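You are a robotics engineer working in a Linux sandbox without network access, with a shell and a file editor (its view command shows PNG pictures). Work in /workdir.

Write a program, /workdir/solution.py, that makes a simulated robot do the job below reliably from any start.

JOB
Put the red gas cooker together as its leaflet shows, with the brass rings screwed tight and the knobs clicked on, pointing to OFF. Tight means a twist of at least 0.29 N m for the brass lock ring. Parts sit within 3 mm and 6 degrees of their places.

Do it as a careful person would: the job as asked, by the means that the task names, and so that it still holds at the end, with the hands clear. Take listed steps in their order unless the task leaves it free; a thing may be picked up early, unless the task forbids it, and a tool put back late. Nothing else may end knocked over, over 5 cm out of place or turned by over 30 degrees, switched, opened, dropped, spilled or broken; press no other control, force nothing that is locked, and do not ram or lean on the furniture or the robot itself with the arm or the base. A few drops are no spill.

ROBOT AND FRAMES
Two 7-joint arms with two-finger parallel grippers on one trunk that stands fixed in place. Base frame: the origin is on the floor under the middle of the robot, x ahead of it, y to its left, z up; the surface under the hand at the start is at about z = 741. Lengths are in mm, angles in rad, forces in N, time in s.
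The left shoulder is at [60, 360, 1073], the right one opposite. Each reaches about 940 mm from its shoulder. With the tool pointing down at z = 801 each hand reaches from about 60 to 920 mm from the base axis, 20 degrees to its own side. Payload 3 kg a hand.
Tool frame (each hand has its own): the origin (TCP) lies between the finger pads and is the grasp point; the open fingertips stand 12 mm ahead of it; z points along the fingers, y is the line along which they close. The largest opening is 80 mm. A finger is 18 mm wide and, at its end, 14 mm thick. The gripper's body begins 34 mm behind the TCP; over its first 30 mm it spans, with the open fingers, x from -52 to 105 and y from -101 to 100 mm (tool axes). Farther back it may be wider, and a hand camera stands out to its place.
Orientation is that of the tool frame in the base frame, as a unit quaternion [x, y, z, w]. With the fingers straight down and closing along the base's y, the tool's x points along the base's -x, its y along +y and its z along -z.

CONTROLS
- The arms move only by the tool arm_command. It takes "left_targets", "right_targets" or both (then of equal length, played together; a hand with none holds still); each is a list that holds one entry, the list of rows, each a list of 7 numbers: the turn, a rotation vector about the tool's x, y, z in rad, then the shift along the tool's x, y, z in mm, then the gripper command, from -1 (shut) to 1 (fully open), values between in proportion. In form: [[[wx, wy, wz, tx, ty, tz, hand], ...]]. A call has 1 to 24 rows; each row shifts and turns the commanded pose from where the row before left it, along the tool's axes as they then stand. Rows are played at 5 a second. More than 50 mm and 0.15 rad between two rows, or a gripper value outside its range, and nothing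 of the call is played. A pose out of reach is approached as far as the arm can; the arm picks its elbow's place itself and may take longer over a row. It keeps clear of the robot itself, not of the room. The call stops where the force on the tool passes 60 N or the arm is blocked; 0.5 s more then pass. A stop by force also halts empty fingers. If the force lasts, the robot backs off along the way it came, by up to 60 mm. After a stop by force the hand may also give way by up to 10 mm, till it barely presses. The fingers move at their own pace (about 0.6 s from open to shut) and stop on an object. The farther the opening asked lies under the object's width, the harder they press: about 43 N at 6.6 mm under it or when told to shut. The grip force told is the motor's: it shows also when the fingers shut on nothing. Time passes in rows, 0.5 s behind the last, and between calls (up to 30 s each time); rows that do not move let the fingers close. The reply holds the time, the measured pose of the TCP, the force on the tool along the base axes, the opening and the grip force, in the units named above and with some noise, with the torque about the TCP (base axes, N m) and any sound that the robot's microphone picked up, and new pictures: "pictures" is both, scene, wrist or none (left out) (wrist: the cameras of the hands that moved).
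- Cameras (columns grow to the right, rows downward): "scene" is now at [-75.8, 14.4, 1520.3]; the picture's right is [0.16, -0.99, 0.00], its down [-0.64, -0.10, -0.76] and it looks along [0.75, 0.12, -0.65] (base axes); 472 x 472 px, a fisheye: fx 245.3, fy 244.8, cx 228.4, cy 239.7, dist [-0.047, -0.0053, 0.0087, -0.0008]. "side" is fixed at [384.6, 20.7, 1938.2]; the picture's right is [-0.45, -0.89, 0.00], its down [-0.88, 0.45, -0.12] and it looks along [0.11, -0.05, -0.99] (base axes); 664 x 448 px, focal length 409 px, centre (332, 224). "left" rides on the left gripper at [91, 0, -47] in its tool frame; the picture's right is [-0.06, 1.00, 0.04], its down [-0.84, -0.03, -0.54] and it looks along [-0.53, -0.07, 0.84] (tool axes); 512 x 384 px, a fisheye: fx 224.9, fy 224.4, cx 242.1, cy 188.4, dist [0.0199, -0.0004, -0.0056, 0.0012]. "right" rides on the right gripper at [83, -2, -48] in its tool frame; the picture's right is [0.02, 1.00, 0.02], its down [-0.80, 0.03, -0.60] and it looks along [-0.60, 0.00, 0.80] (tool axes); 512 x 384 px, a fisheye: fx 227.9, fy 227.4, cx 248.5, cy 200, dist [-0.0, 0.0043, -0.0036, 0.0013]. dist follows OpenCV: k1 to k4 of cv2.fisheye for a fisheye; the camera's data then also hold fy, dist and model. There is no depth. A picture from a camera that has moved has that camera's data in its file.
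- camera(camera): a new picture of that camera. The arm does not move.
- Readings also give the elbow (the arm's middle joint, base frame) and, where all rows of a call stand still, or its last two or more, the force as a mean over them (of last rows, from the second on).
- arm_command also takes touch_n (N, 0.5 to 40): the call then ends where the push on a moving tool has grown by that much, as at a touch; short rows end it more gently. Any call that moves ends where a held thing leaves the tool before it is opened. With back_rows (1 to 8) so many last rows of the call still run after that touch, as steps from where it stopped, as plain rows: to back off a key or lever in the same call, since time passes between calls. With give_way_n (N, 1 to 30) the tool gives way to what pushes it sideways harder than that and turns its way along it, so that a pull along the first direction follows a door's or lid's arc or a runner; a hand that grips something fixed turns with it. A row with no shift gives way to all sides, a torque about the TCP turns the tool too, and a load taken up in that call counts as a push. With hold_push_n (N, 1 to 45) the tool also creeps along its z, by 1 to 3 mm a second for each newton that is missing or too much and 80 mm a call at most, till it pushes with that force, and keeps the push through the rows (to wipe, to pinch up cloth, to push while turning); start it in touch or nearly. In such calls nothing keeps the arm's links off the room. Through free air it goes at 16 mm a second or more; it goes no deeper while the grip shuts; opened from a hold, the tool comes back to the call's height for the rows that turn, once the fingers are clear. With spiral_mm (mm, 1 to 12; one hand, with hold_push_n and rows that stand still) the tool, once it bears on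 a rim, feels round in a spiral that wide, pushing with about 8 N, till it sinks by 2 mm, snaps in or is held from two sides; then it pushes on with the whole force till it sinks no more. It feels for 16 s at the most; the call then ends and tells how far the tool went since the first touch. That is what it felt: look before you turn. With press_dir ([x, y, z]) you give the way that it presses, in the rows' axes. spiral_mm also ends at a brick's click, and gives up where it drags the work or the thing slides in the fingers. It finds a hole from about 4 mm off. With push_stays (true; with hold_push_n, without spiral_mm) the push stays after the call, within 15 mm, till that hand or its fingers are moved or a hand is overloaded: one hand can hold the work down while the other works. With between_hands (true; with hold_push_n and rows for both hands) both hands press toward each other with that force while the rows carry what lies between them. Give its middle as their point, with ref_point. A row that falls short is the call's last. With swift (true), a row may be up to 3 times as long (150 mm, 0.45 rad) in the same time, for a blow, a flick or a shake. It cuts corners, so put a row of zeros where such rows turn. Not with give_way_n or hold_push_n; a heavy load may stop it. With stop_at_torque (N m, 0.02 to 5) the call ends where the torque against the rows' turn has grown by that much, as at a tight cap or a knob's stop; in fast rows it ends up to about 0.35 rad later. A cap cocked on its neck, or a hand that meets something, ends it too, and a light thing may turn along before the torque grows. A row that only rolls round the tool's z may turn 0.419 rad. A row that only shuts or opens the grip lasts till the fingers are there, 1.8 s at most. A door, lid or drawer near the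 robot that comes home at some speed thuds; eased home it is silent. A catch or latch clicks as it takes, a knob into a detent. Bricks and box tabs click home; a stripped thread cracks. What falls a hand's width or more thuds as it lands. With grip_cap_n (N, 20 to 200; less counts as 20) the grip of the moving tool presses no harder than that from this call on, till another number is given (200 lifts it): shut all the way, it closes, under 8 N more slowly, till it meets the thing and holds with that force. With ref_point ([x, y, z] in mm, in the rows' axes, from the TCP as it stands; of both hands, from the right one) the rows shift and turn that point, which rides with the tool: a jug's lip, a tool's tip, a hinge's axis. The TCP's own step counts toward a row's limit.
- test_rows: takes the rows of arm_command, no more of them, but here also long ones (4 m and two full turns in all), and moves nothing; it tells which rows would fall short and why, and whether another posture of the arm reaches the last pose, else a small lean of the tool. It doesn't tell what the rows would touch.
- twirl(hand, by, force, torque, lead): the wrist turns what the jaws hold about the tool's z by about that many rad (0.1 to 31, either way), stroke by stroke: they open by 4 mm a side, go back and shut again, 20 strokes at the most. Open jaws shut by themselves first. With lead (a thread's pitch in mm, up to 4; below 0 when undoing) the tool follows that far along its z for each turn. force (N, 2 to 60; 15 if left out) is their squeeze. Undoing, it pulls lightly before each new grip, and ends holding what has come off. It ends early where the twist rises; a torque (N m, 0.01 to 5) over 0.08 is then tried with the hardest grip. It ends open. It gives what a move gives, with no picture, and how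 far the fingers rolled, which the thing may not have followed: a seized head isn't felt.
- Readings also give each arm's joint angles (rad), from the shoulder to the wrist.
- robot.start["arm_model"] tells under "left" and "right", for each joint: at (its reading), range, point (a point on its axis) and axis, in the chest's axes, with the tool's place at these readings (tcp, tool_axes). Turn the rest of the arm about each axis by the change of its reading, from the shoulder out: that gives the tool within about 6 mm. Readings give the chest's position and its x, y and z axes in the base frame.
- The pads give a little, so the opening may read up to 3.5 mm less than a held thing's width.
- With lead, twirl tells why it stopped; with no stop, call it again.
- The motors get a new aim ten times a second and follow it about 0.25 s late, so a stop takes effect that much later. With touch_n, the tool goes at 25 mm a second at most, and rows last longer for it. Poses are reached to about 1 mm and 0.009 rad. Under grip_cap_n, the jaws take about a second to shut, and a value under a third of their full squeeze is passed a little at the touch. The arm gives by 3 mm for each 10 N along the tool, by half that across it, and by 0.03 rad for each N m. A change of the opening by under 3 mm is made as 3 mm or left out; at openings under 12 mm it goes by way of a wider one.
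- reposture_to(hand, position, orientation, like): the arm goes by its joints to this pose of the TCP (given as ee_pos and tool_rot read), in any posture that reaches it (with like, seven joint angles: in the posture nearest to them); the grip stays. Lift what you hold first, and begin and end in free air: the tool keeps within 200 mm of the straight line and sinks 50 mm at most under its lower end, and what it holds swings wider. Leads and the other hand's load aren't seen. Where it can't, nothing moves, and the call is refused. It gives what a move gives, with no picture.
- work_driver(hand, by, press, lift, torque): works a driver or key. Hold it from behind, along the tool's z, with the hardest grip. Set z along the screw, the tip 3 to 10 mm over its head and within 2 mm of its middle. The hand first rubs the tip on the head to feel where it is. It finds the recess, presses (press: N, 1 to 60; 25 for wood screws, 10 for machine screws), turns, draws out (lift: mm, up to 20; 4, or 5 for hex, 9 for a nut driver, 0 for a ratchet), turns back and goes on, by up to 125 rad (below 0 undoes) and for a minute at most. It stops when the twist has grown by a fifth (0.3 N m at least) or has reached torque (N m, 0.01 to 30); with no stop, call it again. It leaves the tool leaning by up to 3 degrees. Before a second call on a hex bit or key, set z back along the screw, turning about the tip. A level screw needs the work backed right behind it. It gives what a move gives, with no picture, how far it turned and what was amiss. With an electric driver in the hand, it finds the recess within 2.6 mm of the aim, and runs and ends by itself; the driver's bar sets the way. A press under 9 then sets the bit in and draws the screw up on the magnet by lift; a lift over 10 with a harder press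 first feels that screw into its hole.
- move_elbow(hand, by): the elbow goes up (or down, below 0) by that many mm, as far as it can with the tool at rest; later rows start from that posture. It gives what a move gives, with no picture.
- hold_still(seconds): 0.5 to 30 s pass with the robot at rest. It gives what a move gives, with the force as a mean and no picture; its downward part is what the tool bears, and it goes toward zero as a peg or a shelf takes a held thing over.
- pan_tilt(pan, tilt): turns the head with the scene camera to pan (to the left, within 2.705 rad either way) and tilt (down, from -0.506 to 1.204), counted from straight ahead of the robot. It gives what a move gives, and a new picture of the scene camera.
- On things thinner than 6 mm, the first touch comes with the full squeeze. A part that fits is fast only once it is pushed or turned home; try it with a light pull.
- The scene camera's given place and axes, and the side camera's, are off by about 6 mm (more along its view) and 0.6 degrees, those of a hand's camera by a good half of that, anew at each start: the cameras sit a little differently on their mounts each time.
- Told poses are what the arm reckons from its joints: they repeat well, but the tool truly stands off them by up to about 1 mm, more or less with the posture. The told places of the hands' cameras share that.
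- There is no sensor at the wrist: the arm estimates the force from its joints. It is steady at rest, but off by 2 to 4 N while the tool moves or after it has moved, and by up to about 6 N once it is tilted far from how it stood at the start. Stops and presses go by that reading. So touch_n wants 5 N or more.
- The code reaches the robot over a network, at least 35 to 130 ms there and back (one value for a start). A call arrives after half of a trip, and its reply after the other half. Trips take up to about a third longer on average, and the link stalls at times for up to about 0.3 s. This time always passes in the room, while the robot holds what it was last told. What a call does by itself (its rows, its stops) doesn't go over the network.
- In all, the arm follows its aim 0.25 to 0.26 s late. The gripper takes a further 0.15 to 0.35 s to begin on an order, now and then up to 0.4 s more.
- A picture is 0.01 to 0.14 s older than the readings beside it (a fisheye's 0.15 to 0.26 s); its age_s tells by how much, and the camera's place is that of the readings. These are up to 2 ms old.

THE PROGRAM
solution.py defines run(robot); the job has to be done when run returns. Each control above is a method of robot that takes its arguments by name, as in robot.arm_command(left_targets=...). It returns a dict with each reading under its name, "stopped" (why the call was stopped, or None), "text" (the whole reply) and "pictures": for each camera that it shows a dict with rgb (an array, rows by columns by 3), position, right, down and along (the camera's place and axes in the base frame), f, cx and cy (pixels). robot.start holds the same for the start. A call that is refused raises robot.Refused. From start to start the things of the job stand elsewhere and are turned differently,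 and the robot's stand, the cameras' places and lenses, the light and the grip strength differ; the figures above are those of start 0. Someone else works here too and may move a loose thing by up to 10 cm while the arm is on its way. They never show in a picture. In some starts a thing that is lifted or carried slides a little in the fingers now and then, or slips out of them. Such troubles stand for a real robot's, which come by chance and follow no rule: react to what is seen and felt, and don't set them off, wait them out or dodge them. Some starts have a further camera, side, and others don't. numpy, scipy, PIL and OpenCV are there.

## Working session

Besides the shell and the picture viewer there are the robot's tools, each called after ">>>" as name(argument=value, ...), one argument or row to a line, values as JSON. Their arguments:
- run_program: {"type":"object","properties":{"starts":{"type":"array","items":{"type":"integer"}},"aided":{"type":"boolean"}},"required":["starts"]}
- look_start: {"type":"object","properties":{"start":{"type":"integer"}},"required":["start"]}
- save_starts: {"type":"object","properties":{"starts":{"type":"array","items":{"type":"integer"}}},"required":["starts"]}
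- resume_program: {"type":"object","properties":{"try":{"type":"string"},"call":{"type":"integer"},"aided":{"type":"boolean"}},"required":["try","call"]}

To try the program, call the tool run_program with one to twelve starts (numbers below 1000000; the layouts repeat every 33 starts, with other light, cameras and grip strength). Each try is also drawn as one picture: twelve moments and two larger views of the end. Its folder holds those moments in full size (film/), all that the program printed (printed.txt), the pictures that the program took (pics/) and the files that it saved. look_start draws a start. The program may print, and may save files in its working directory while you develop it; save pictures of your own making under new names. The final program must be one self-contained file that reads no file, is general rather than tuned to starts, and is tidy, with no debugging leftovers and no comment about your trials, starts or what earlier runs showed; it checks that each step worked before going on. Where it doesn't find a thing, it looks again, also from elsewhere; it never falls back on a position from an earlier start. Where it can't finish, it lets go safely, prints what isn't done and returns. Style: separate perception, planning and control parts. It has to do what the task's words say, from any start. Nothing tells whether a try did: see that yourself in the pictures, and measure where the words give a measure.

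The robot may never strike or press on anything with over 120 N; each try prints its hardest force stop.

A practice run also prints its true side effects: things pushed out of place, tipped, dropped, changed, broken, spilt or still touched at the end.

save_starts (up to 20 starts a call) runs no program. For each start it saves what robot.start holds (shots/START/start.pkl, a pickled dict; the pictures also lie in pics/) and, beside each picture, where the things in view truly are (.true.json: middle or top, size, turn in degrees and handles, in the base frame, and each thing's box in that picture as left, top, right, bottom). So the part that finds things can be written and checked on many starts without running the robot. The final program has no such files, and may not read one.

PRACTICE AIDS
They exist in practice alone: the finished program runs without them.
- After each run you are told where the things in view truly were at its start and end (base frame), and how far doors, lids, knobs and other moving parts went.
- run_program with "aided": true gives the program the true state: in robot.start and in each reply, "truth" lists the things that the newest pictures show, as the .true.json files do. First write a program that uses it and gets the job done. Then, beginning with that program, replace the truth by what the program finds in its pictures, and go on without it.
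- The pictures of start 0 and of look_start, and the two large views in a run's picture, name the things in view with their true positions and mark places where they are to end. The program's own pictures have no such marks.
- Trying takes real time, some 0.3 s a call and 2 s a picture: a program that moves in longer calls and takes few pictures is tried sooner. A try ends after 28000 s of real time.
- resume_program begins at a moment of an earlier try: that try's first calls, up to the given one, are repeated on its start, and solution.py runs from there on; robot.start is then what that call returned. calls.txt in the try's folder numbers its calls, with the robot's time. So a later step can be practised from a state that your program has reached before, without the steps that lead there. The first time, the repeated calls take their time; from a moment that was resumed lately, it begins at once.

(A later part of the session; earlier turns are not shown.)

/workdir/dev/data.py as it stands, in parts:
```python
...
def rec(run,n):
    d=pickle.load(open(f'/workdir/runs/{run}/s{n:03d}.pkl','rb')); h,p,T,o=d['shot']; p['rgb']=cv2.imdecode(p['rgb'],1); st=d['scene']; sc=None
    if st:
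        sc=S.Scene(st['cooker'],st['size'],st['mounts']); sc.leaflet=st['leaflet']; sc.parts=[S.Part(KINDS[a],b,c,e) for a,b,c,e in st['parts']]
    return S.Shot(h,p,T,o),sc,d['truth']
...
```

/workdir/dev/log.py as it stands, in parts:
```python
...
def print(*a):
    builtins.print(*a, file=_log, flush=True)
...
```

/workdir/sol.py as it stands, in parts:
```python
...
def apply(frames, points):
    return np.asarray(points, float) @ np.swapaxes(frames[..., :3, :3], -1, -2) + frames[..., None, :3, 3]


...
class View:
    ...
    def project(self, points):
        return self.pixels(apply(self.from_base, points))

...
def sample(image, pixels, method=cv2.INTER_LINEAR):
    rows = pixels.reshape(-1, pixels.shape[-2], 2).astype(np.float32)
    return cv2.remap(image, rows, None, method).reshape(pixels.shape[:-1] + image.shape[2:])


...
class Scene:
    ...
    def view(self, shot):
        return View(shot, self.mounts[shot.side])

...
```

>>> run_program(
  starts=[135,136,137,138,139,140,141,142,143,144,145,146],
)

```text
start 135: the program ran to its end; ended at 883 s after 482 calls; force stops 0; side effects: none; picture: runs/034_start135/film.png
truly, at the start (base frame, mm): gas cooker middle [765.0, 102.0, 776.0], turned -82.0 degrees; drip bowl middle [593.0, 446.0, 742.0], turned 71.0 degrees; large flame spreader middle [559.0, -42.0, 746.0], turned 29.0 degrees; large burner cover middle [540.0, 75.0, 741.0], turned 117.0 degrees; round pot stand middle [837.0, 426.0, 765.0], turned -104.0 degrees; drip bowl middle [607.0, -213.0, 742.0], turned -108.0 degrees; small flame spreader middle [748.0, -181.0, 746.0], turned -2.0 degrees; small burner cover middle [415.0, 116.0, 741.0], turned 84.0 degrees; round pot stand middle [886.0, -212.0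, 765.0], turned 72.0 degrees; brass lock ring middle [414.0, -23.0, 742.0], turned 111.0 degrees; cooker knob middle [574.0, 192.0, 748.0], turned -45.0 degrees; brass lock ring middle [443.0, -110.0, 742.0], turned 54.0 degrees; cooker knob middle [481.0, 244.0, 748.0], turned 136.0 degrees; wooden crank grip middle [505.0, 587.0, 755.0], turned 116.0 degrees; brass dome middle [584.0, 569.0, 744.0], turned 69.0 degrees
truly, at the end (base frame, mm): gas cooker middle [765.0, 102.0, 776.0], turned -81.0 degrees; drip bowl middle [771.0, 200.0, 795.0], turned -60.0 degrees; large flame spreader middle [770.0, 199.0, 820.0], turned 38.0 degrees; large burner cover middle [770.0, 199.0, 831.0], turned -25.0 degrees; round pot stand middle [769.0, 200.0, 819.0], turned -82.0 degrees; drip bowl middle [796.0, 29.0, 795.0], turned 43.0 degrees; small flame spreader middle [796.0, 30.0, 820.0], turned 17.0 degrees; small burner cover middle [796.0, 31.0, 831.0], turned -47.0 degrees; round pot stand middle [796.0, 29.0, 819.0], turned 99.0 degrees; brass lock ring middle [770.0, 200.0, 798.0], turned 68.0 degrees; cooker knob middle [688.0, 139.0, 805.0], turned -82.0 degrees; brass lock ring middle [796.0, 29.0, 798.0], turned -5.0 degrees; cooker knob middle [700.0, 63.0, 805.0], turned -82.0 degrees; wooden crank grip middle [505.0, 587.0, 755.0], turned 116.0 degrees; brass dome middle [584.0, 569.0, 744.0], turned 69.0 degrees; nylon spacer middle [532.0, 654.0, 744.0], turned -40.0 degrees
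The cooker is put together.

start 136: the program ran to its end; ended at 962 s after 517 calls; force stops 0; side effects: none; picture: runs/034_start136/film.png
truly, at the start (base frame, mm): gas cooker middle [764.0, -66.0, 787.0], turned -101.0 degrees; drip bowl middle [535.0, 244.0, 752.0], turned -179.0 degrees; large flame spreader middle [546.0, -101.0, 757.0], turned -13.0 degrees; large burner cover middle [589.0, 35.0, 751.0], turned 114.0 degrees; round pot stand middle [770.0, 277.0, 776.0], turned -95.0 degrees; drip bowl middle [565.0, -393.0, 752.0], turned 113.0 degrees; small flame spreader middle [444.0, 45.0, 757.0], turned -168.0 degrees; small burner cover middle [604.0, 170.0, 751.0], turned -44.0 degrees; round pot stand middle [740.0, -394.0, 776.0], turned -166.0 degrees; brass lock ring middle [443.0, -52.0, 752.0], turned -70.0 degrees; cooker knob middle [452.0, -113.0, 759.0], turned 50.0 degrees; brass lock ring middle [533.0, 92.0, 752.0], turned 129.0 degrees; cooker knob middle [527.0, -184.0, 759.0], turned -56.0 degrees; brass dome middle [635.0, 425.0, 754.0], turned 92.0 degrees; thumb nut middle [705.0, 393.0, 752.0], turned 91.0 degrees; wooden crank grip middle [616.0, 505.0, 764.0], turned 140.0 degrees
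truly, at the end (base frame, mm): gas cooker middle [764.0, -66.0, 787.0], turned -101.0 degrees; drip bowl middle [767.0, -146.0, 807.0], turned -4.0 degrees; large flame spreader middle [801.0, 26.0, 832.0], turned -33.0 degrees; large burner cover middle [802.0, 26.0, 843.0], turned -47.0 degrees; round pot stand middle [802.0, 25.0, 831.0], turned 169.0 degrees; drip bowl middle [802.0, 25.0, 807.0], turned -117.0 degrees; small flame spreader middle [768.0, -146.0, 832.0], turned -169.0 degrees; small burner cover middle [768.0, -146.0, 843.0], turned -85.0 degrees; round pot stand middle [767.0, -146.0, 831.0], turned -102.0 degrees; brass lock ring middle [768.0, -146.0, 810.0], turned 157.0 degrees; cooker knob middle [703.0, -4.0, 816.0], turned -101.0 degrees; brass lock ring middle [802.0, 26.0, 810.0], turned -164.0 degrees; cooker knob middle [687.0, -80.0, 816.0], turned -102.0 degrees; wooden crank grip middle [616.0, 505.0, 764.0], turned 140.0 degrees; brass dome middle [635.0, 425.0, 754.0], turned 92.0 degrees; thumb nut middle [679.0, 472.0, 752.0], turned 86.0 degrees
Trouble: the large flame spreader is not where it was.
The cooker is put together.

start 137: the program ran to its end; ended at 820 s after 425 calls; force stops 0; side effects: none; picture: runs/034_start137/film.png
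truly, at the start (base frame, mm): gas cooker middle [752.0, -200.0, 791.0], turned -96.0 degrees; drip bowl middle [689.0, 151.0, 753.0], turned 166.0 degrees; large flame spreader middle [358.0, -192.0, 758.0], turned -175.0 degrees; large burner cover middle [503.0, -210.0, 752.0], turned -132.0 degrees; round pot stand middle [922.0, 136.0, 779.0], turned 83.0 degrees; drip bowl middle [576.0, -466.0, 753.0], turned 64.0 degrees; small flame spreader middle [479.0, -287.0, 758.0], turned -145.0 degrees; small burner cover middle [562.0, -11.0, 752.0], turned 178.0 degrees; round pot stand middle [821.0, -523.0, 779.0], turned 35.0 degrees; brass lock ring middle [621.0, 72.0, 753.0], turned -172.0 degrees; cooker knob middle [615.0, -34.0, 760.0], turned -115.0 degrees; brass lock ring middle [559.0, 98.0, 753.0], turned 42.0 degrees; cooker knob middle [556.0, -271.0, 760.0], turned -39.0 degrees; wooden crank grip middle [584.0, 288.0, 766.0], turned 83.0 degrees
truly, at the end (base frame, mm): gas cooker middle [755.0, -199.0, 791.0], turned -97.0 degrees; drip bowl middle [788.0, -96.0, 812.0], turned 167.0 degrees; large flame spreader middle [789.0, -96.0, 839.0], turned -52.0 degrees; large burner cover middle [788.0, -96.0, 851.0], turned -29.0 degrees; round pot stand middle [788.0, -95.0, 838.0], turned 83.0 degrees; drip bowl middle [767.0, -285.0, 812.0], turned -61.0 degrees; small flame spreader middle [766.0, -284.0, 839.0], turned -22.0 degrees; small burner cover middle [766.0, -285.0, 851.0], turned 172.0 degrees; round pot stand middle [767.0, -285.0, 838.0], turned -6.0 degrees; brass lock ring middle [766.0, -285.0, 815.0], turned -22.0 degrees; cooker knob middle [674.0, -221.0, 823.0], turned -97.0 degrees; brass lock ring middle [789.0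, -96.0, 815.0], turned -166.0 degrees; cooker knob middle [684.0, -137.0, 823.0], turned -97.0 degrees; nylon spacer middle [647.0, 408.0, 755.0], turned -115.0 degrees; wooden crank grip middle [584.0, 288.0, 766.0], turned 83.0 degrees; spice catcher middle [653.0, 641.0, 764.0], turned -96.0 degrees
The cooker is put together.

start 138: the program ran to its end; ended at 867 s after 454 calls; force stops 0; side effects: none; picture: runs/034_start138/film.png
truly, at the start (base frame, mm): gas cooker middle [743.0, 27.0, 777.0], turned -82.0 degrees; drip bowl middle [574.0, 347.0, 739.0], turned 118.0 degrees; large flame spreader middle [421.0, -70.0, 743.0], turned -59.0 degrees; large burner cover middle [569.0, 87.0, 738.0], turned 82.0 degrees; round pot stand middle [829.0, 349.0, 765.0], turned -169.0 degrees; drip bowl middle [549.0, -330.0, 739.0], turned 86.0 degrees; small flame spreader middle [573.0, -166.0, 743.0], turned -157.0 degrees; small burner cover middle [493.0, 37.0, 738.0], turned 3.0 degrees; round pot stand middle [800.0, -299.0, 765.0], turned 123.0 degrees; brass lock ring middle [448.0, 90.0, 739.0], turned 22.0 degrees; cooker knob middle [557.0, 238.0, 746.0], turned -87.0 degrees; brass lock ring middle [401.0, 234.0, 739.0], turned 145.0 degrees; cooker knob middle [493.0, -48.0, 746.0], turned 129.0 degrees; brass dome middle [532.0, 444.0, 739.0], turned 62.0 degrees; wooden crank grip middle [528.0, 508.0, 750.0], turned 79.0 degrees; thumb nut middle [606.0, 505.0, 738.0], turned 47.0 degrees
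truly, at the end (base frame, mm): gas cooker middle [750.0, 27.0, 777.0], turned -83.0 degrees; drip bowl middle [783.0, -54.0, 798.0], turned 76.0 degrees; large flame spreader middle [757.0, 135.0, 826.0], turned 123.0 degrees; large burner cover middle [757.0, 135.0, 838.0], turned 69.0 degrees; round pot stand middle [758.0, 134.0, 825.0], turned -173.0 degrees; drip bowl middle [758.0, 135.0, 798.0], turned -127.0 degrees; small flame spreader middle [783.0, -54.0, 826.0], turned -20.0 degrees; small burner cover middle [783.0, -54.0, 838.0], turned -10.0 degrees; round pot stand middle [783.0, -54.0, 825.0], turned 97.0 degrees; brass lock ring middle [758.0, 135.0, 802.0], turned -112.0 degrees; cooker knob middle [665.0, 70.0, 809.0], turned -83.0 degrees; brass lock ring middle [783.0, -55.0, 802.0], turned -18.0 degrees; cooker knob middle [676.0, -15.0, 809.0], turned -83.0 degrees; wooden crank grip middle [528.0, 508.0, 750.0], turned 79.0 degrees; brass dome middle [532.0, 444.0, 739.0], turned 62.0 degrees; thumb nut middle [583.0, 553.0, 738.0], turned 64.0 degrees
The cooker is put together.

start 139: the program ran to its end; ended at 1141 s after 634 calls; force stops 0; side effects: none; picture: runs/034_start139/film.png
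truly, at the start (base frame, mm): gas cooker middle [825.0, -209.0, 784.0], turned -96.0 degrees; drip bowl middle [670.0, 224.0, 748.0], turned -99.0 degrees; large flame spreader middle [693.0, 37.0, 753.0], turned -46.0 degrees; large burner cover middle [580.0, -94.0, 747.0], turned -167.0 degrees; round pot stand middle [878.0, 90.0, 772.0], turned 71.0 degrees; drip bowl middle [500.0, -491.0, 748.0], turned -132.0 degrees; small flame spreader middle [636.0, -314.0, 753.0], turned 33.0 degrees; small burner cover middle [549.0, 21.0, 747.0], turned -101.0 degrees; round pot stand middle [946.0, -527.0, 772.0], turned -122.0 degrees; brass lock ring middle [646.0, -197.0, 748.0], turned 160.0 degrees; cooker knob middle [469.0, -281.0, 754.0], turned 1.0 degrees; brass lock ring middle [488.0, -88.0, 748.0], turned -174.0 degrees; cooker knob middle [516.0, -206.0, 754.0], turned 109.0 degrees; brass dome middle [733.0, 321.0, 750.0], turned 35.0 degrees; thumb nut middle [813.0, 277.0, 749.0], turned 94.0 degrees; wooden crank grip middle [642.0, 378.0, 762.0], turned 57.0 degrees
truly, at the end (base frame, mm): gas cooker middle [825.0, -210.0, 784.0], turned -96.0 degrees; drip bowl middle [836.0, -291.0, 804.0], turned -130.0 degrees; large flame spreader middle [856.0, -114.0, 829.0], turned 26.0 degrees; large burner cover middle [856.0, -113.0, 840.0], turned -34.0 degrees; round pot stand middle [836.0, -290.0, 828.0], turned 84.0 degrees; drip bowl middle [855.0, -113.0, 804.0], turned 43.0 degrees; small flame spreader middle [836.0, -290.0, 829.0], turned 58.0 degrees; small burner cover middle [836.0, -290.0, 840.0], turned -118.0 degrees; round pot stand middle [856.0, -114.0, 828.0], turned -96.0 degrees; brass lock ring middle [836.0, -291.0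, 807.0], turned -26.0 degrees; cooker knob middle [749.0, -231.0, 813.0], turned -96.0 degrees; brass lock ring middle [856.0, -113.0, 807.0], turned 120.0 degrees; cooker knob middle [758.0, -152.0, 813.0], turned -96.0 degrees; wooden crank grip middle [642.0, 378.0, 762.0], turned 57.0 degrees; nylon spacer middle [699.0, 403.0, 751.0], turned -74.0 degrees
Trouble: a part slipped out of the right hand.
Trouble: a part slipped out of the right hand.
Trouble: a part slipped out of the right hand.
The cooker is put together.

start 140: the program ran to its end; ended at 922 s after 486 calls; force stops 0; side effects: none; picture: runs/034_start140/film.png
truly, at the start (base frame, mm): gas cooker middle [770.0, -22.0, 793.0], turned -89.0 degrees; drip bowl middle [652.0, 301.0, 756.0], turned 35.0 degrees; large flame spreader middle [599.0, 4.0, 761.0], turned 144.0 degrees; large burner cover middle [505.0, -330.0, 755.0], turned -136.0 degrees; round pot stand middle [905.0, 264.0, 781.0], turned 163.0 degrees; drip bowl middle [613.0, -381.0, 756.0], turned 100.0 degrees; small flame spreader middle [631.0, -87.0, 761.0], turned -165.0 degrees; small burner cover middle [593.0, -169.0, 755.0], turned -115.0 degrees; round pot stand middle [788.0, -337.0, 781.0], turned -163.0 degrees; brass lock ring middle [606.0, 92.0, 756.0], turned 79.0 degrees; cooker knob middle [410.0, 181.0, 763.0], turned -40.0 degrees; brass lock ring middle [488.0, 69.0, 756.0], turned -174.0 degrees; cooker knob middle [490.0, -81.0, 763.0], turned -72.0 degrees; brass dome middle [633.0, 405.0, 757.0], turned 76.0 degrees; wooden crank grip middle [584.0, 449.0, 768.0], turned 93.0 degrees
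truly, at the end (base frame, mm): gas cooker middle [772.0, -23.0, 793.0], turned -88.0 degrees; drip bowl middle [796.0, -105.0, 813.0], turned -4.0 degrees; large flame spreader middle [789.0, 79.0, 839.0], turned 136.0 degrees; large burner cover middle [789.0, 79.0, 851.0], turned 19.0 degrees; round pot stand middle [789.0, 79.0, 838.0], turned -178.0 degrees; drip bowl middle [790.0, 78.0, 813.0], turned -138.0 degrees; small flame spreader middle [796.0, -104.0, 839.0], turned -163.0 degrees; small burner cover middle [796.0, -105.0, 851.0], turned -104.0 degrees; round pot stand middle [795.0, -105.0, 838.0], turned -178.0 degrees; brass lock ring middle [789.0, 79.0, 817.0], turned -160.0 degrees; cooker knob middle [695.0, 25.0, 823.0], turned -88.0 degrees; brass lock ring middle [796.0, -104.0, 817.0], turned -63.0 degrees; cooker knob middle [698.0, -57.0, 823.0], turned -88.0 degrees; wooden crank grip middle [584.0, 449.0, 768.0], turned 93.0 degrees; nylon spacer middle [623.0, 533.0, 758.0], turned -149.0 degrees; thumb nut middle [713.0, 480.0, 756.0], turned 52.0 degrees
Trouble: the large burner cover stopped 5 mm over its seat.
The cooker is put together.

start 141: the program ran to its end; ended at 846 s after 424 calls; force stops 0; side effects: none; picture: runs/034_start141/film.png
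truly, at the start (base frame, mm): gas cooker middle [771.0, 152.0, 783.0], turned -83.0 degrees; drip bowl middle [439.0, 459.0, 748.0], turned 49.0 degrees; large flame spreader middle [618.0, 76.0, 752.0], turned -97.0 degrees; large burner cover middle [407.0, 263.0, 747.0], turned -44.0 degrees; round pot stand middle [730.0, 470.0, 772.0], turned 4.0 degrees; drip bowl middle [553.0, -166.0, 748.0], turned -41.0 degrees; small flame spreader middle [549.0, -16.0, 752.0], turned -118.0 degrees; small burner cover middle [413.0, 182.0, 747.0], turned -159.0 degrees; round pot stand middle [759.0, -173.0, 772.0], turned -95.0 degrees; brass lock ring middle [600.0, 189.0, 748.0], turned -74.0 degrees; cooker knob middle [556.0, 350.0, 754.0], turned 81.0 degrees; brass lock ring middle [649.0, 9.0, 748.0], turned -122.0 degrees; cooker knob middle [446.0, -43.0, 754.0], turned 31.0 degrees; wooden crank grip middle [438.0, 599.0, 761.0], turned 149.0 degrees; thumb nut middle [612.0, 574.0, 749.0], turned 83.0 degrees; brass dome middle [518.0, 634.0, 750.0], turned 74.0 degrees
truly, at the end (base frame, mm): gas cooker middle [772.0, 153.0, 783.0], turned -83.0 degrees; drip bowl middle [780.0, 250.0, 802.0], turned -113.0 degrees; large flame spreader middle [779.0, 251.0, 826.0], turned -100.0 degrees; large burner cover middle [779.0, 252.0, 837.0], turned -167.0 degrees; round pot stand middle [780.0, 250.0, 825.0], turned 7.0 degrees; drip bowl middle [800.0, 78.0, 802.0], turned 117.0 degrees; small flame spreader middle [800.0, 79.0, 826.0], turned -122.0 degrees; small burner cover middle [801.0, 78.0, 837.0], turned 78.0 degrees; round pot stand middle [800.0, 79.0, 825.0], turned -83.0 degrees; brass lock ring middle [800.0, 79.0, 805.0], turned 25.0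 degrees; cooker knob middle [696.0, 192.0, 811.0], turned -83.0 degrees; brass lock ring middle [780.0, 250.0, 805.0], turned 5.0 degrees; cooker knob middle [704.0, 116.0, 811.0], turned -83.0 degrees; thumb nut middle [612.0, 574.0, 749.0], turned 83.0 degrees; mill crank middle [692.0, 619.0, 753.0], turned -88.0 degrees
The cooker is put together.

start 142: the program ran to its end; ended at 897 s after 494 calls; force stops 0; side effects: none; picture: runs/034_start142/film.png
truly, at the start (base frame, mm): gas cooker middle [799.0, 39.0, 778.0], turned -89.0 degrees; drip bowl middle [490.0, 338.0, 743.0], turned -44.0 degrees; large flame spreader middle [567.0, 45.0, 748.0], turned 71.0 degrees; large burner cover middle [575.0, -77.0, 742.0], turned 70.0 degrees; round pot stand middle [874.0, 381.0, 767.0], turned -81.0 degrees; drip bowl middle [695.0, -205.0, 743.0], turned 105.0 degrees; small flame spreader middle [705.0, 286.0, 748.0], turned -113.0 degrees; small burner cover middle [453.0, -84.0, 742.0], turned -34.0 degrees; round pot stand middle [924.0, -249.0, 767.0], turned -103.0 degrees; brass lock ring middle [503.0, 215.0, 743.0], turned -126.0 degrees; cooker knob middle [445.0, 101.0, 749.0], turned 49.0 degrees; brass lock ring middle [628.0, 182.0, 743.0], turned -145.0 degrees; cooker knob middle [543.0, -278.0, 749.0], turned -106.0 degrees
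truly, at the end (base frame, mm): gas cooker middle [799.0, 39.0, 778.0], turned -89.0 degrees; drip bowl middle [817.0, 136.0, 797.0], turned 167.0 degrees; large flame spreader middle [817.0, 138.0, 822.0], turned -57.0 degrees; large burner cover middle [816.0, 138.0, 833.0], turned 91.0 degrees; round pot stand middle [817.0, 136.0, 821.0], turned -89.0 degrees; drip bowl middle [821.0, -37.0, 797.0], turned 117.0 degrees; small flame spreader middle [820.0, -38.0, 822.0], turned -133.0 degrees; small burner cover middle [820.0, -39.0, 833.0], turned 118.0 degrees; round pot stand middle [820.0, -38.0, 821.0], turned -88.0 degrees; brass lock ring middle [816.0, 137.0, 800.0], turned 47.0 degrees; cooker knob middle [726.0, 86.0, 807.0], turned -89.0 degrees; brass lock ring middle [820.0, -38.0, 800.0], turned 179.0 degrees; cooker knob middle [728.0, 9.0, 807.0], turned -89.0 degrees; wooden crank grip middle [484.0, 564.0, 755.0], turned 40.0 degrees; nylon spacer middle [586.0, 629.0, 745.0], turned -74.0 degrees
The cooker is put together.

start 143: the program ran to its end; ended at 839 s after 435 calls; force stops 0; side effects: none; picture: runs/034_start143/film.png
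truly, at the start (base frame, mm): gas cooker middle [742.0, 62.0, 774.0], turned -85.0 degrees; drip bowl middle [431.0, 366.0, 739.0], turned -141.0 degrees; large flame spreader middle [593.0, -91.0, 744.0], turned 88.0 degrees; large burner cover middle [577.0, -16.0, 739.0], turned -91.0 degrees; round pot stand middle [704.0, 389.0, 763.0], turned -93.0 degrees; drip bowl middle [537.0, -225.0, 739.0], turned 153.0 degrees; small flame spreader middle [446.0, -38.0, 744.0], turned -108.0 degrees; small burner cover middle [469.0, 167.0, 739.0], turned -6.0 degrees; round pot stand middle [762.0, -231.0, 763.0], turned -118.0 degrees; brass lock ring middle [414.0, 51.0, 739.0], turned 2.0 degrees; cooker knob middle [569.0, 281.0, 746.0], turned -43.0 degrees; brass lock ring middle [568.0, 139.0, 739.0], turned 85.0 degrees; cooker knob middle [501.0, -120.0, 746.0], turned -11.0 degrees; thumb nut middle [608.0, 482.0, 740.0], turned 83.0 degrees
truly, at the end (base frame, mm): gas cooker middle [749.0, 62.0, 774.0], turned -86.0 degrees; drip bowl middle [773.0, -13.0, 793.0], turned 44.0 degrees; large flame spreader middle [761.0, 158.0, 817.0], turned 112.0 degrees; large burner cover middle [761.0, 157.0, 828.0], turned -98.0 degrees; round pot stand middle [762.0, 158.0, 816.0], turned -86.0 degrees; drip bowl middle [761.0, 158.0, 793.0], turned -42.0 degrees; small flame spreader middle [773.0, -13.0, 817.0], turned 76.0 degrees; small burner cover middle [774.0, -14.0, 828.0], turned -162.0 degrees; round pot stand middle [773.0, -12.0, 816.0], turned -86.0 degrees; brass lock ring middle [773.0, -13.0, 795.0], turned -49.0 degrees; cooker knob middle [675.0, 104.0, 802.0], turned -86.0 degrees; brass lock ring middle [761.0, 158.0, 795.0], turned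 -56.0 degrees; cooker knob middle [680.0, 29.0, 802.0], turned -86.0 degrees; wooden crank grip middle [509.0, 613.0, 751.0], turned 105.0 degrees; brass dome middle [584.0, 555.0, 741.0], turned 86.0 degrees; thumb nut middle [608.0, 482.0, 740.0], turned 83.0 degrees
The cooker is put together.

start 144: the program ran to its end; ended at 903 s after 494 calls; force stops 0; side effects: none; picture: runs/034_start144/film.png
truly, at the start (base frame, mm): gas cooker middle [782.0, -53.0, 792.0], turned -96.0 degrees; drip bowl middle [599.0, 224.0, 756.0], turned 94.0 degrees; large flame spreader middle [502.0, -197.0, 760.0], turned -125.0 degrees; large burner cover middle [405.0, -194.0, 755.0], turned 73.0 degrees; round pot stand middle [881.0, 284.0, 780.0], turned -1.0 degrees; drip bowl middle [623.0, -345.0, 756.0], turned 99.0 degrees; small flame spreader middle [557.0, -78.0, 760.0], turned 55.0 degrees; small burner cover middle [624.0, -51.0, 755.0], turned -52.0 degrees; round pot stand middle [768.0, -378.0, 780.0], turned -91.0 degrees; brass lock ring middle [604.0, 128.0, 756.0], turned 49.0 degrees; cooker knob middle [454.0, 50.0, 762.0], turned -93.0 degrees; brass lock ring middle [573.0, -170.0, 756.0], turned 91.0 degrees; cooker knob middle [664.0, 342.0, 762.0], turned -24.0 degrees; brass dome middle [706.0, 384.0, 757.0], turned 91.0 degrees; wooden crank grip middle [568.0, 437.0, 769.0], turned 69.0 degrees; thumb nut middle [766.0, 410.0, 756.0], turned 73.0 degrees
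truly, at the end (base frame, mm): gas cooker middle [783.0, -54.0, 792.0], turned -96.0 degrees; drip bowl middle [813.0, 43.0, 811.0], turned -85.0 degrees; large flame spreader middle [813.0, 43.0, 837.0], turned 68.0 degrees; large burner cover middle [812.0, 42.0, 848.0], turned 117.0 degrees; round pot stand middle [813.0, 44.0, 836.0], turned -6.0 degrees; drip bowl middle [793.0, -136.0, 811.0], turned 55.0 degrees; small flame spreader middle [795.0, -135.0, 837.0], turned -161.0 degrees; small burner cover middle [794.0, -135.0, 848.0], turned -38.0 degrees; round pot stand middle [793.0, -136.0, 836.0], turned -6.0 degrees; brass lock ring middle [813.0, 43.0, 814.0], turned -88.0 degrees; cooker knob middle [706.0, -76.0, 821.0], turned -96.0 degrees; brass lock ring middle [794.0, -135.0, 814.0], turned -72.0 degrees; cooker knob middle [715.0, 3.0, 821.0], turned -96.0 degrees; wooden crank grip middle [568.0, 437.0, 769.0], turned 69.0 degrees; nylon spacer middle [671.0, 468.0, 758.0], turned -58.0 degrees; brass dome middle [706.0, 384.0, 757.0], turned 91.0 degrees
Trouble: a part slipped out of the right hand.
The cooker is put together.

start 145: the program ran to its end; ended at 911 s after 495 calls; force stops 0; side effects: none; picture: runs/034_start145/film.png
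truly, at the start (base frame, mm): gas cooker middle [759.0, -54.0, 787.0], turned -97.0 degrees; drip bowl middle [723.0, 261.0, 752.0], turned 88.0 degrees; large flame spreader middle [580.0, -395.0, 756.0], turned 138.0 degrees; large burner cover middle [583.0, -153.0, 751.0], turned 25.0 degrees; round pot stand middle [867.0, 269.0, 776.0], turned -96.0 degrees; drip bowl middle [461.0, -261.0, 752.0], turned -169.0 degrees; small flame spreader middle [552.0, -301.0, 756.0], turned -157.0 degrees; small burner cover middle [514.0, -127.0, 751.0], turned -79.0 degrees; round pot stand middle [830.0, -358.0, 776.0], turned 10.0 degrees; brass lock ring middle [484.0, 63.0, 752.0], turned 44.0 degrees; cooker knob middle [449.0, 217.0, 758.0], turned 60.0 degrees; brass lock ring middle [521.0, 175.0, 752.0], turned 96.0 degrees; cooker knob middle [587.0, 190.0, 758.0], turned -132.0 degrees; thumb nut middle [722.0, 403.0, 752.0], turned 50.0 degrees; wooden crank grip middle [624.0, 517.0, 764.0], turned 92.0 degrees
truly, at the end (base frame, mm): gas cooker middle [764.0, -56.0, 787.0], turned -93.0 degrees; drip bowl middle [778.0, -133.0, 806.0], turned 135.0 degrees; large flame spreader middle [788.0, 39.0, 830.0], turned -45.0 degrees; large burner cover middle [789.0, 39.0, 841.0], turned 43.0 degrees; round pot stand middle [789.0, 39.0, 829.0], turned -93.0 degrees; drip bowl middle [788.0, 39.0, 806.0], turned 8.0 degrees; small flame spreader middle [779.0, -133.0, 830.0], turned -10.0 degrees; small burner cover middle [779.0, -133.0, 841.0], turned 58.0 degrees; round pot stand middle [779.0, -134.0, 829.0], turned 88.0 degrees; brass lock ring middle [779.0, -134.0, 809.0], turned -125.0 degrees; cooker knob middle [691.0, -81.0, 815.0], turned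 -94.0 degrees; brass lock ring middle [788.0, 39.0, 809.0], turned 151.0 degrees; cooker knob middle [695.0, -4.0, 815.0], turned -93.0 degrees; wooden crank grip middle [624.0, 517.0, 764.0], turned 92.0 degrees; brass dome middle [678.0, 511.0, 754.0], turned 57.0 degrees; thumb nut middle [702.0, 564.0, 752.0], turned 34.0 degrees
The cooker is put together.

start 146: the program ran to its end; ended at 921 s after 483 calls; force stops 0; side effects: none; picture: runs/034_start146/film.png
truly, at the start (base frame, mm): gas cooker middle [748.0, -16.0, 789.0], turned -88.0 degrees; drip bowl middle [560.0, 330.0, 752.0], turned 99.0 degrees; large flame spreader middle [503.0, 87.0, 757.0], turned 162.0 degrees; large burner cover middle [551.0, -215.0, 751.0], turned 13.0 degrees; round pot stand middle [795.0, 307.0, 778.0], turned -103.0 degrees; drip bowl middle [549.0, -347.0, 752.0], turned -95.0 degrees; small flame spreader middle [446.0, -30.0, 757.0], turned 118.0 degrees; small burner cover middle [583.0, 33.0, 751.0], turned 95.0 degrees; round pot stand middle [755.0, -318.0, 778.0], turned -106.0 degrees; brass lock ring middle [532.0, -91.0, 752.0], turned -120.0 degrees; cooker knob middle [543.0, 199.0, 759.0], turned 84.0 degrees; brass lock ring middle [468.0, -176.0, 752.0], turned -50.0 degrees; cooker knob middle [620.0, 236.0, 759.0], turned -53.0 degrees; brass dome middle [625.0, 444.0, 754.0], turned 83.0 degrees; wooden crank grip middle [514.0, 516.0, 766.0], turned 97.0 degrees; thumb nut middle [699.0, 468.0, 753.0], turned 95.0 degrees
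truly, at the end (base frame, mm): gas cooker middle [747.0, -17.0, 789.0], turned -88.0 degrees; drip bowl middle [771.0, -100.0, 810.0], turned 62.0 degrees; large flame spreader middle [765.0, 87.0, 837.0], turned 34.0 degrees; large burner cover middle [765.0, 87.0, 849.0], turned 170.0 degrees; round pot stand middle [766.0, 88.0, 836.0], turned -88.0 degrees; drip bowl middle [766.0, 88.0, 810.0], turned 43.0 degrees; small flame spreader middle [771.0, -99.0, 837.0], turned -119.0 degrees; small burner cover middle [771.0, -99.0, 849.0], turned 87.0 degrees; round pot stand middle [770.0, -99.0, 836.0], turned -88.0 degrees; brass lock ring middle [765.0, 88.0, 813.0], turned 84.0 degrees; cooker knob middle [669.0, 33.0, 820.0], turned -88.0 degrees; brass lock ring middle [770.0, -99.0, 813.0], turned -96.0 degrees; cooker knob middle [671.0, -50.0, 820.0], turned -88.0 degrees; wooden crank grip middle [514.0, 516.0, 766.0], turned 97.0 degrees; brass dome middle [625.0, 444.0, 754.0], turned 83.0 degrees; nylon spacer middle [614.0, 573.0, 755.0], turned -121.0 degrees
Trouble: a part slipped out of the right hand.
The cooker is put together.
```

```bash
cd /workdir && md5sum solution.py && ls runs/034_start140 runs/034_start140/film && sed -n '100,104p' runs/034_start140/calls.txt | cut -c1-260; cat > /tmp/chk.py <<'E'
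import numpy as np
# cooker x y z yaw | bowl ring spreader cover stand(+yaw) knob(+yaw), left then right
D={
135:"765 102 776 -81|771 200 795,770 200 798,770 199 820,770 199 831,769 200 819 -82,688 139 805 -82|796 29 795,796 29 798,796 30 820,796 31 831,796 29 819 99,700 63 805 -82",
136:"764 -66 787 -101|802 25 807,802 26 810,801 26 832,802 26 843,802 25 831 169,703 -4 816 -101|767 -146 807,768 -146 810,768 -146 832,768 -146 843,767 -146 831 -102,687 -80 816 -102",
137:"755 -199 791 -97|788 -96 812,789 -96 815,789 -96 839,788 -96 851,788 -95 838 83,684 -137 823 -97|767 -285 812,766 -285 815,766 -284 839,766 -285 851,767 -285 838 -6,674 -221 823 -97",
138:"750 27 777 -83|758 135 798,758 135 802,757 135 826,757 135 838,758 134 825 -173,665 70 809 -83|783 -54 798,783 -55 802,783 -54 826,783 -54 838,783 -54 825 97,676 -15 809 -83",
139:"825 -210 784 -96|855 -113 804,856 -113 807,856 -114 829,856 -113 840,856 -114 828 -96,758 -152 813 -96|836 -291 804,836 -291 807,836 -290 829,836 -290 840,836 -290 828 84,749 -231 813 -96",
140:"772 -23 793 -88|790 78 813,789 79 817,789 79 839,789 79 851,789 79 838 -178,695 25 823 -88|796 -105 813,796 -104 817,796 -104 839,796 -105 851,795 -105 838 -178,698 -57 823 -88",
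141:"772 153 783 -83|780 250 802,780 250 805,779 251 826,779 252 837,780 250 825 7,696 192 811 -83|800 78 802,800 79 805,800 79 826,801 78 837,800 79 825 -83,704 116 811 -83",
142:"799 39 778 -89|817 136 797,816 137 800,817 138 822,816 138 833,817 136 821 -89,726 86 807 -89|821 -37 797,820 -38 800,820 -38 822,820 -39 833,820 -38 821 -88,728 9 807 -89",
143:"749 62 774 -86|761 158 793,761 158 795,761 158 817,761 157 828,762 158 816 -86,675 104 802 -86|773 -13 793,773 -13 795,773 -13 817,774 -14 828,773 -12 816 -86,680 29 802 -86",
144:"783 -54 792 -96|813 43 811,813 43 814,813 43 837,812 42 848,813 44 836 -6,715 3 821 -96|793 -136 811,794 -135 814,795 -135 837,794 -135 848,793 -136 836 -6,706 -76 821 -96",
145:"764 -56 787 -93|788 39 806,788 39 809,788 39 830,789 39 841,789 39 829 -93,695 -4 815 -93|778 -133 806,779 -134 809,779 -133 830,779 -133 841,779 -134 829 88,691 -81 815 -94",
146:"747 -17 789 -88|766 88 810,765 88 813,765 87 837,765 87 849,766 88 836 -88,669 33 820 -88|771 -100 810,770 -99 813,771 -99 837,771 -99 849,770 -99 836 -88,671 -50 820 -88"}
for s,l in D.items():
    c,L,R=l.split('|'); c=np.array(c.split(),float); P=[np.array(p.split(),float) for p in (L+','+R).split(',')]
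    a=np.radians(c[3]+90); Rm=np.array([[np.cos(a),-np.sin(a),0],[np.sin(a),np.cos(a),0],[0,0,1]])
    X=(np.array([p[:3] for p in P])-c[:3])@Rm
    N=np.array([r for g in (1,-1) for r in [(20,90*g+10.5,z) for z in (20,23,46,57,45)]+[(-74,40*g+10.5,30)]])
    k=(X*N).sum()/(N*N).sum(); E=X-k*N
    yaw=[abs((p[3]-c[3]+m/2)%m-m/2) for p,m in ((P[4],90),(P[5],360),(P[10],90),(P[11],360))]
    print(s,'size %.3f'%k,'worst offset %.1f mm'%np.linalg.norm(E,axis=1).max(),'height %.1f'%abs(E[:,2]).max(),'turn',max(yaw))
E
python /tmp/chk.py
```

```text
16eb65ebe20fdef3bcfb724258ae6dda  solution.py
runs/034_start140:
calls.txt
film
film.png
pics
printed.txt
solution.py

runs/034_start140/film:
00_0s.png
01_53s.png
02_85s.png
03_125s.png
04_157s.png
05_227s.png
06_282s.png
07_391s.png
08_489s.png
09_673s.png
10_788s.png
11_922s.png
100 206.2 s arm_command
101 207.7 s arm_command
102 209.5 s arm_command
103 210.0 s test_rows
104 215.0 s arm_command
135 size 0.957 worst offset 2.1 mm height 0.5 turn 1.0
136 size 0.973 worst offset 1.5 mm height 0.6 turn 1.0
137 size 1.056 worst offset 1.6 mm height 0.6 turn 1.0
138 size 1.062 worst offset 1.9 mm height 0.6 turn 0.0
139 size 0.988 worst offset 1.3 mm height 0.6 turn 0.0
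140 size 1.017 worst offset 2.3 mm height 0.8 turn 0.0
141 size 0.958 worst offset 2.0 mm height 1.1 turn 0.0
142 size 0.970 worst offset 1.5 mm height 0.7 turn 1.0
143 size 0.949 worst offset 2.3 mm height 0.8 turn 0.0
144 size 0.992 worst offset 2.3 mm height 0.8 turn 0.0
145 size 0.957 worst offset 1.5 mm height 1.1 turn 1.0
146 size 1.040 worst offset 1.9 mm height 0.7 turn 0.0
```

View /workdir/runs/034_start140/film.png

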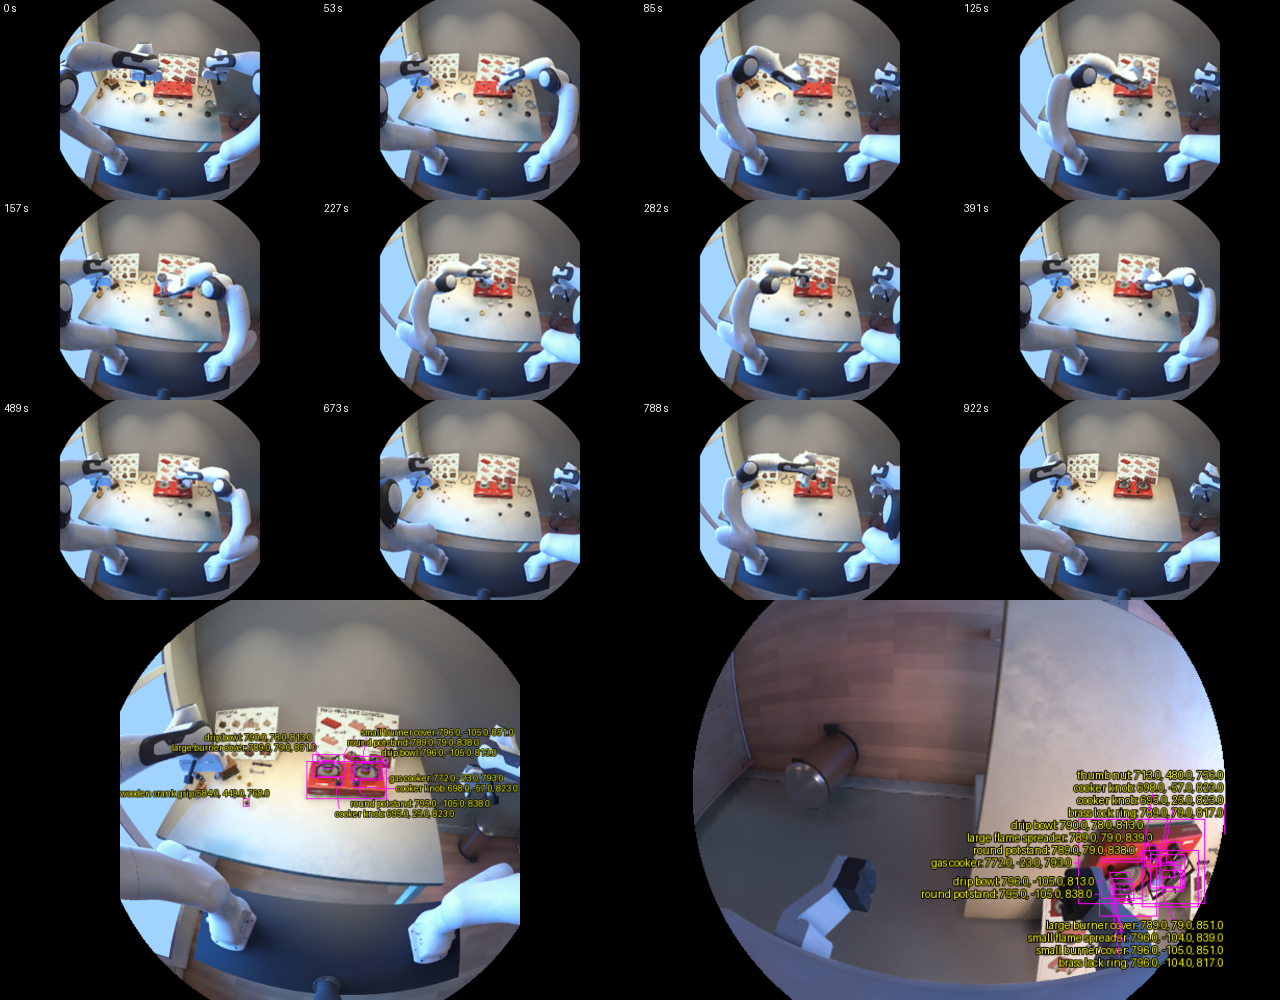

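```bash
cd /workdir/dev && cat > t_leaf.py <<'E'
from data import *
ims={}
for d in sorted(glob.glob('/workdir/runs/0[23][0-39]_*'),reverse=True):
    run=d.split('/')[-1]; lay=int(run.split('start')[1])%33
    if lay in ims or not glob.glob(d+'/s016.pkl'): continue
    sc=rec(run,16)[1]; F,k=sc.leaflet
    u,w=np.meshgrid(np.linspace(1,-1,300),np.linspace(1,0,210))
    P=S.apply(F,(k*S.LEAFLET_CORNER*np.dstack([w,u,w])))
    views=[sc.view(rec(run,n)[0]) for n in range(1,15)]
    def score(v):
        px=v.project(P); c=S.sample(v.clear,px,0); a=np.abs(np.diff(px,axis=0)[:,1:,0]*np.diff(px,axis=1)[1:,:,1]-np.diff(px,axis=0)[:,1:,1]*np.diff(px,axis=1)[1:,:,0])
        return np.pad(a,((1,0),(1,0)),'edge')*c
    sc_=np.array([score(v) for v in views]); I=np.array([S.sample(np.asarray(v.lens['rgb']),v.project(P)) for v in views])
    im=np.take_along_axis(I,sc_.argmax(0)[None,...,None],0)[0].copy(); cv2.putText(im,str(lay),(270,200),0,0.5,(0,0,255),2); ims[lay]=im
print(len(ims)); L=[ims[k] for k in sorted(ims)]; L+=[0*L[0]]*(-len(L)%6)
cv2.imwrite('/tmp/leaf.png',np.vstack([np.hstack(L[i:i+6]) for i in range(0,len(L),6)])[...,::-1])
E
python t_leaf.py
```

```text
33
```

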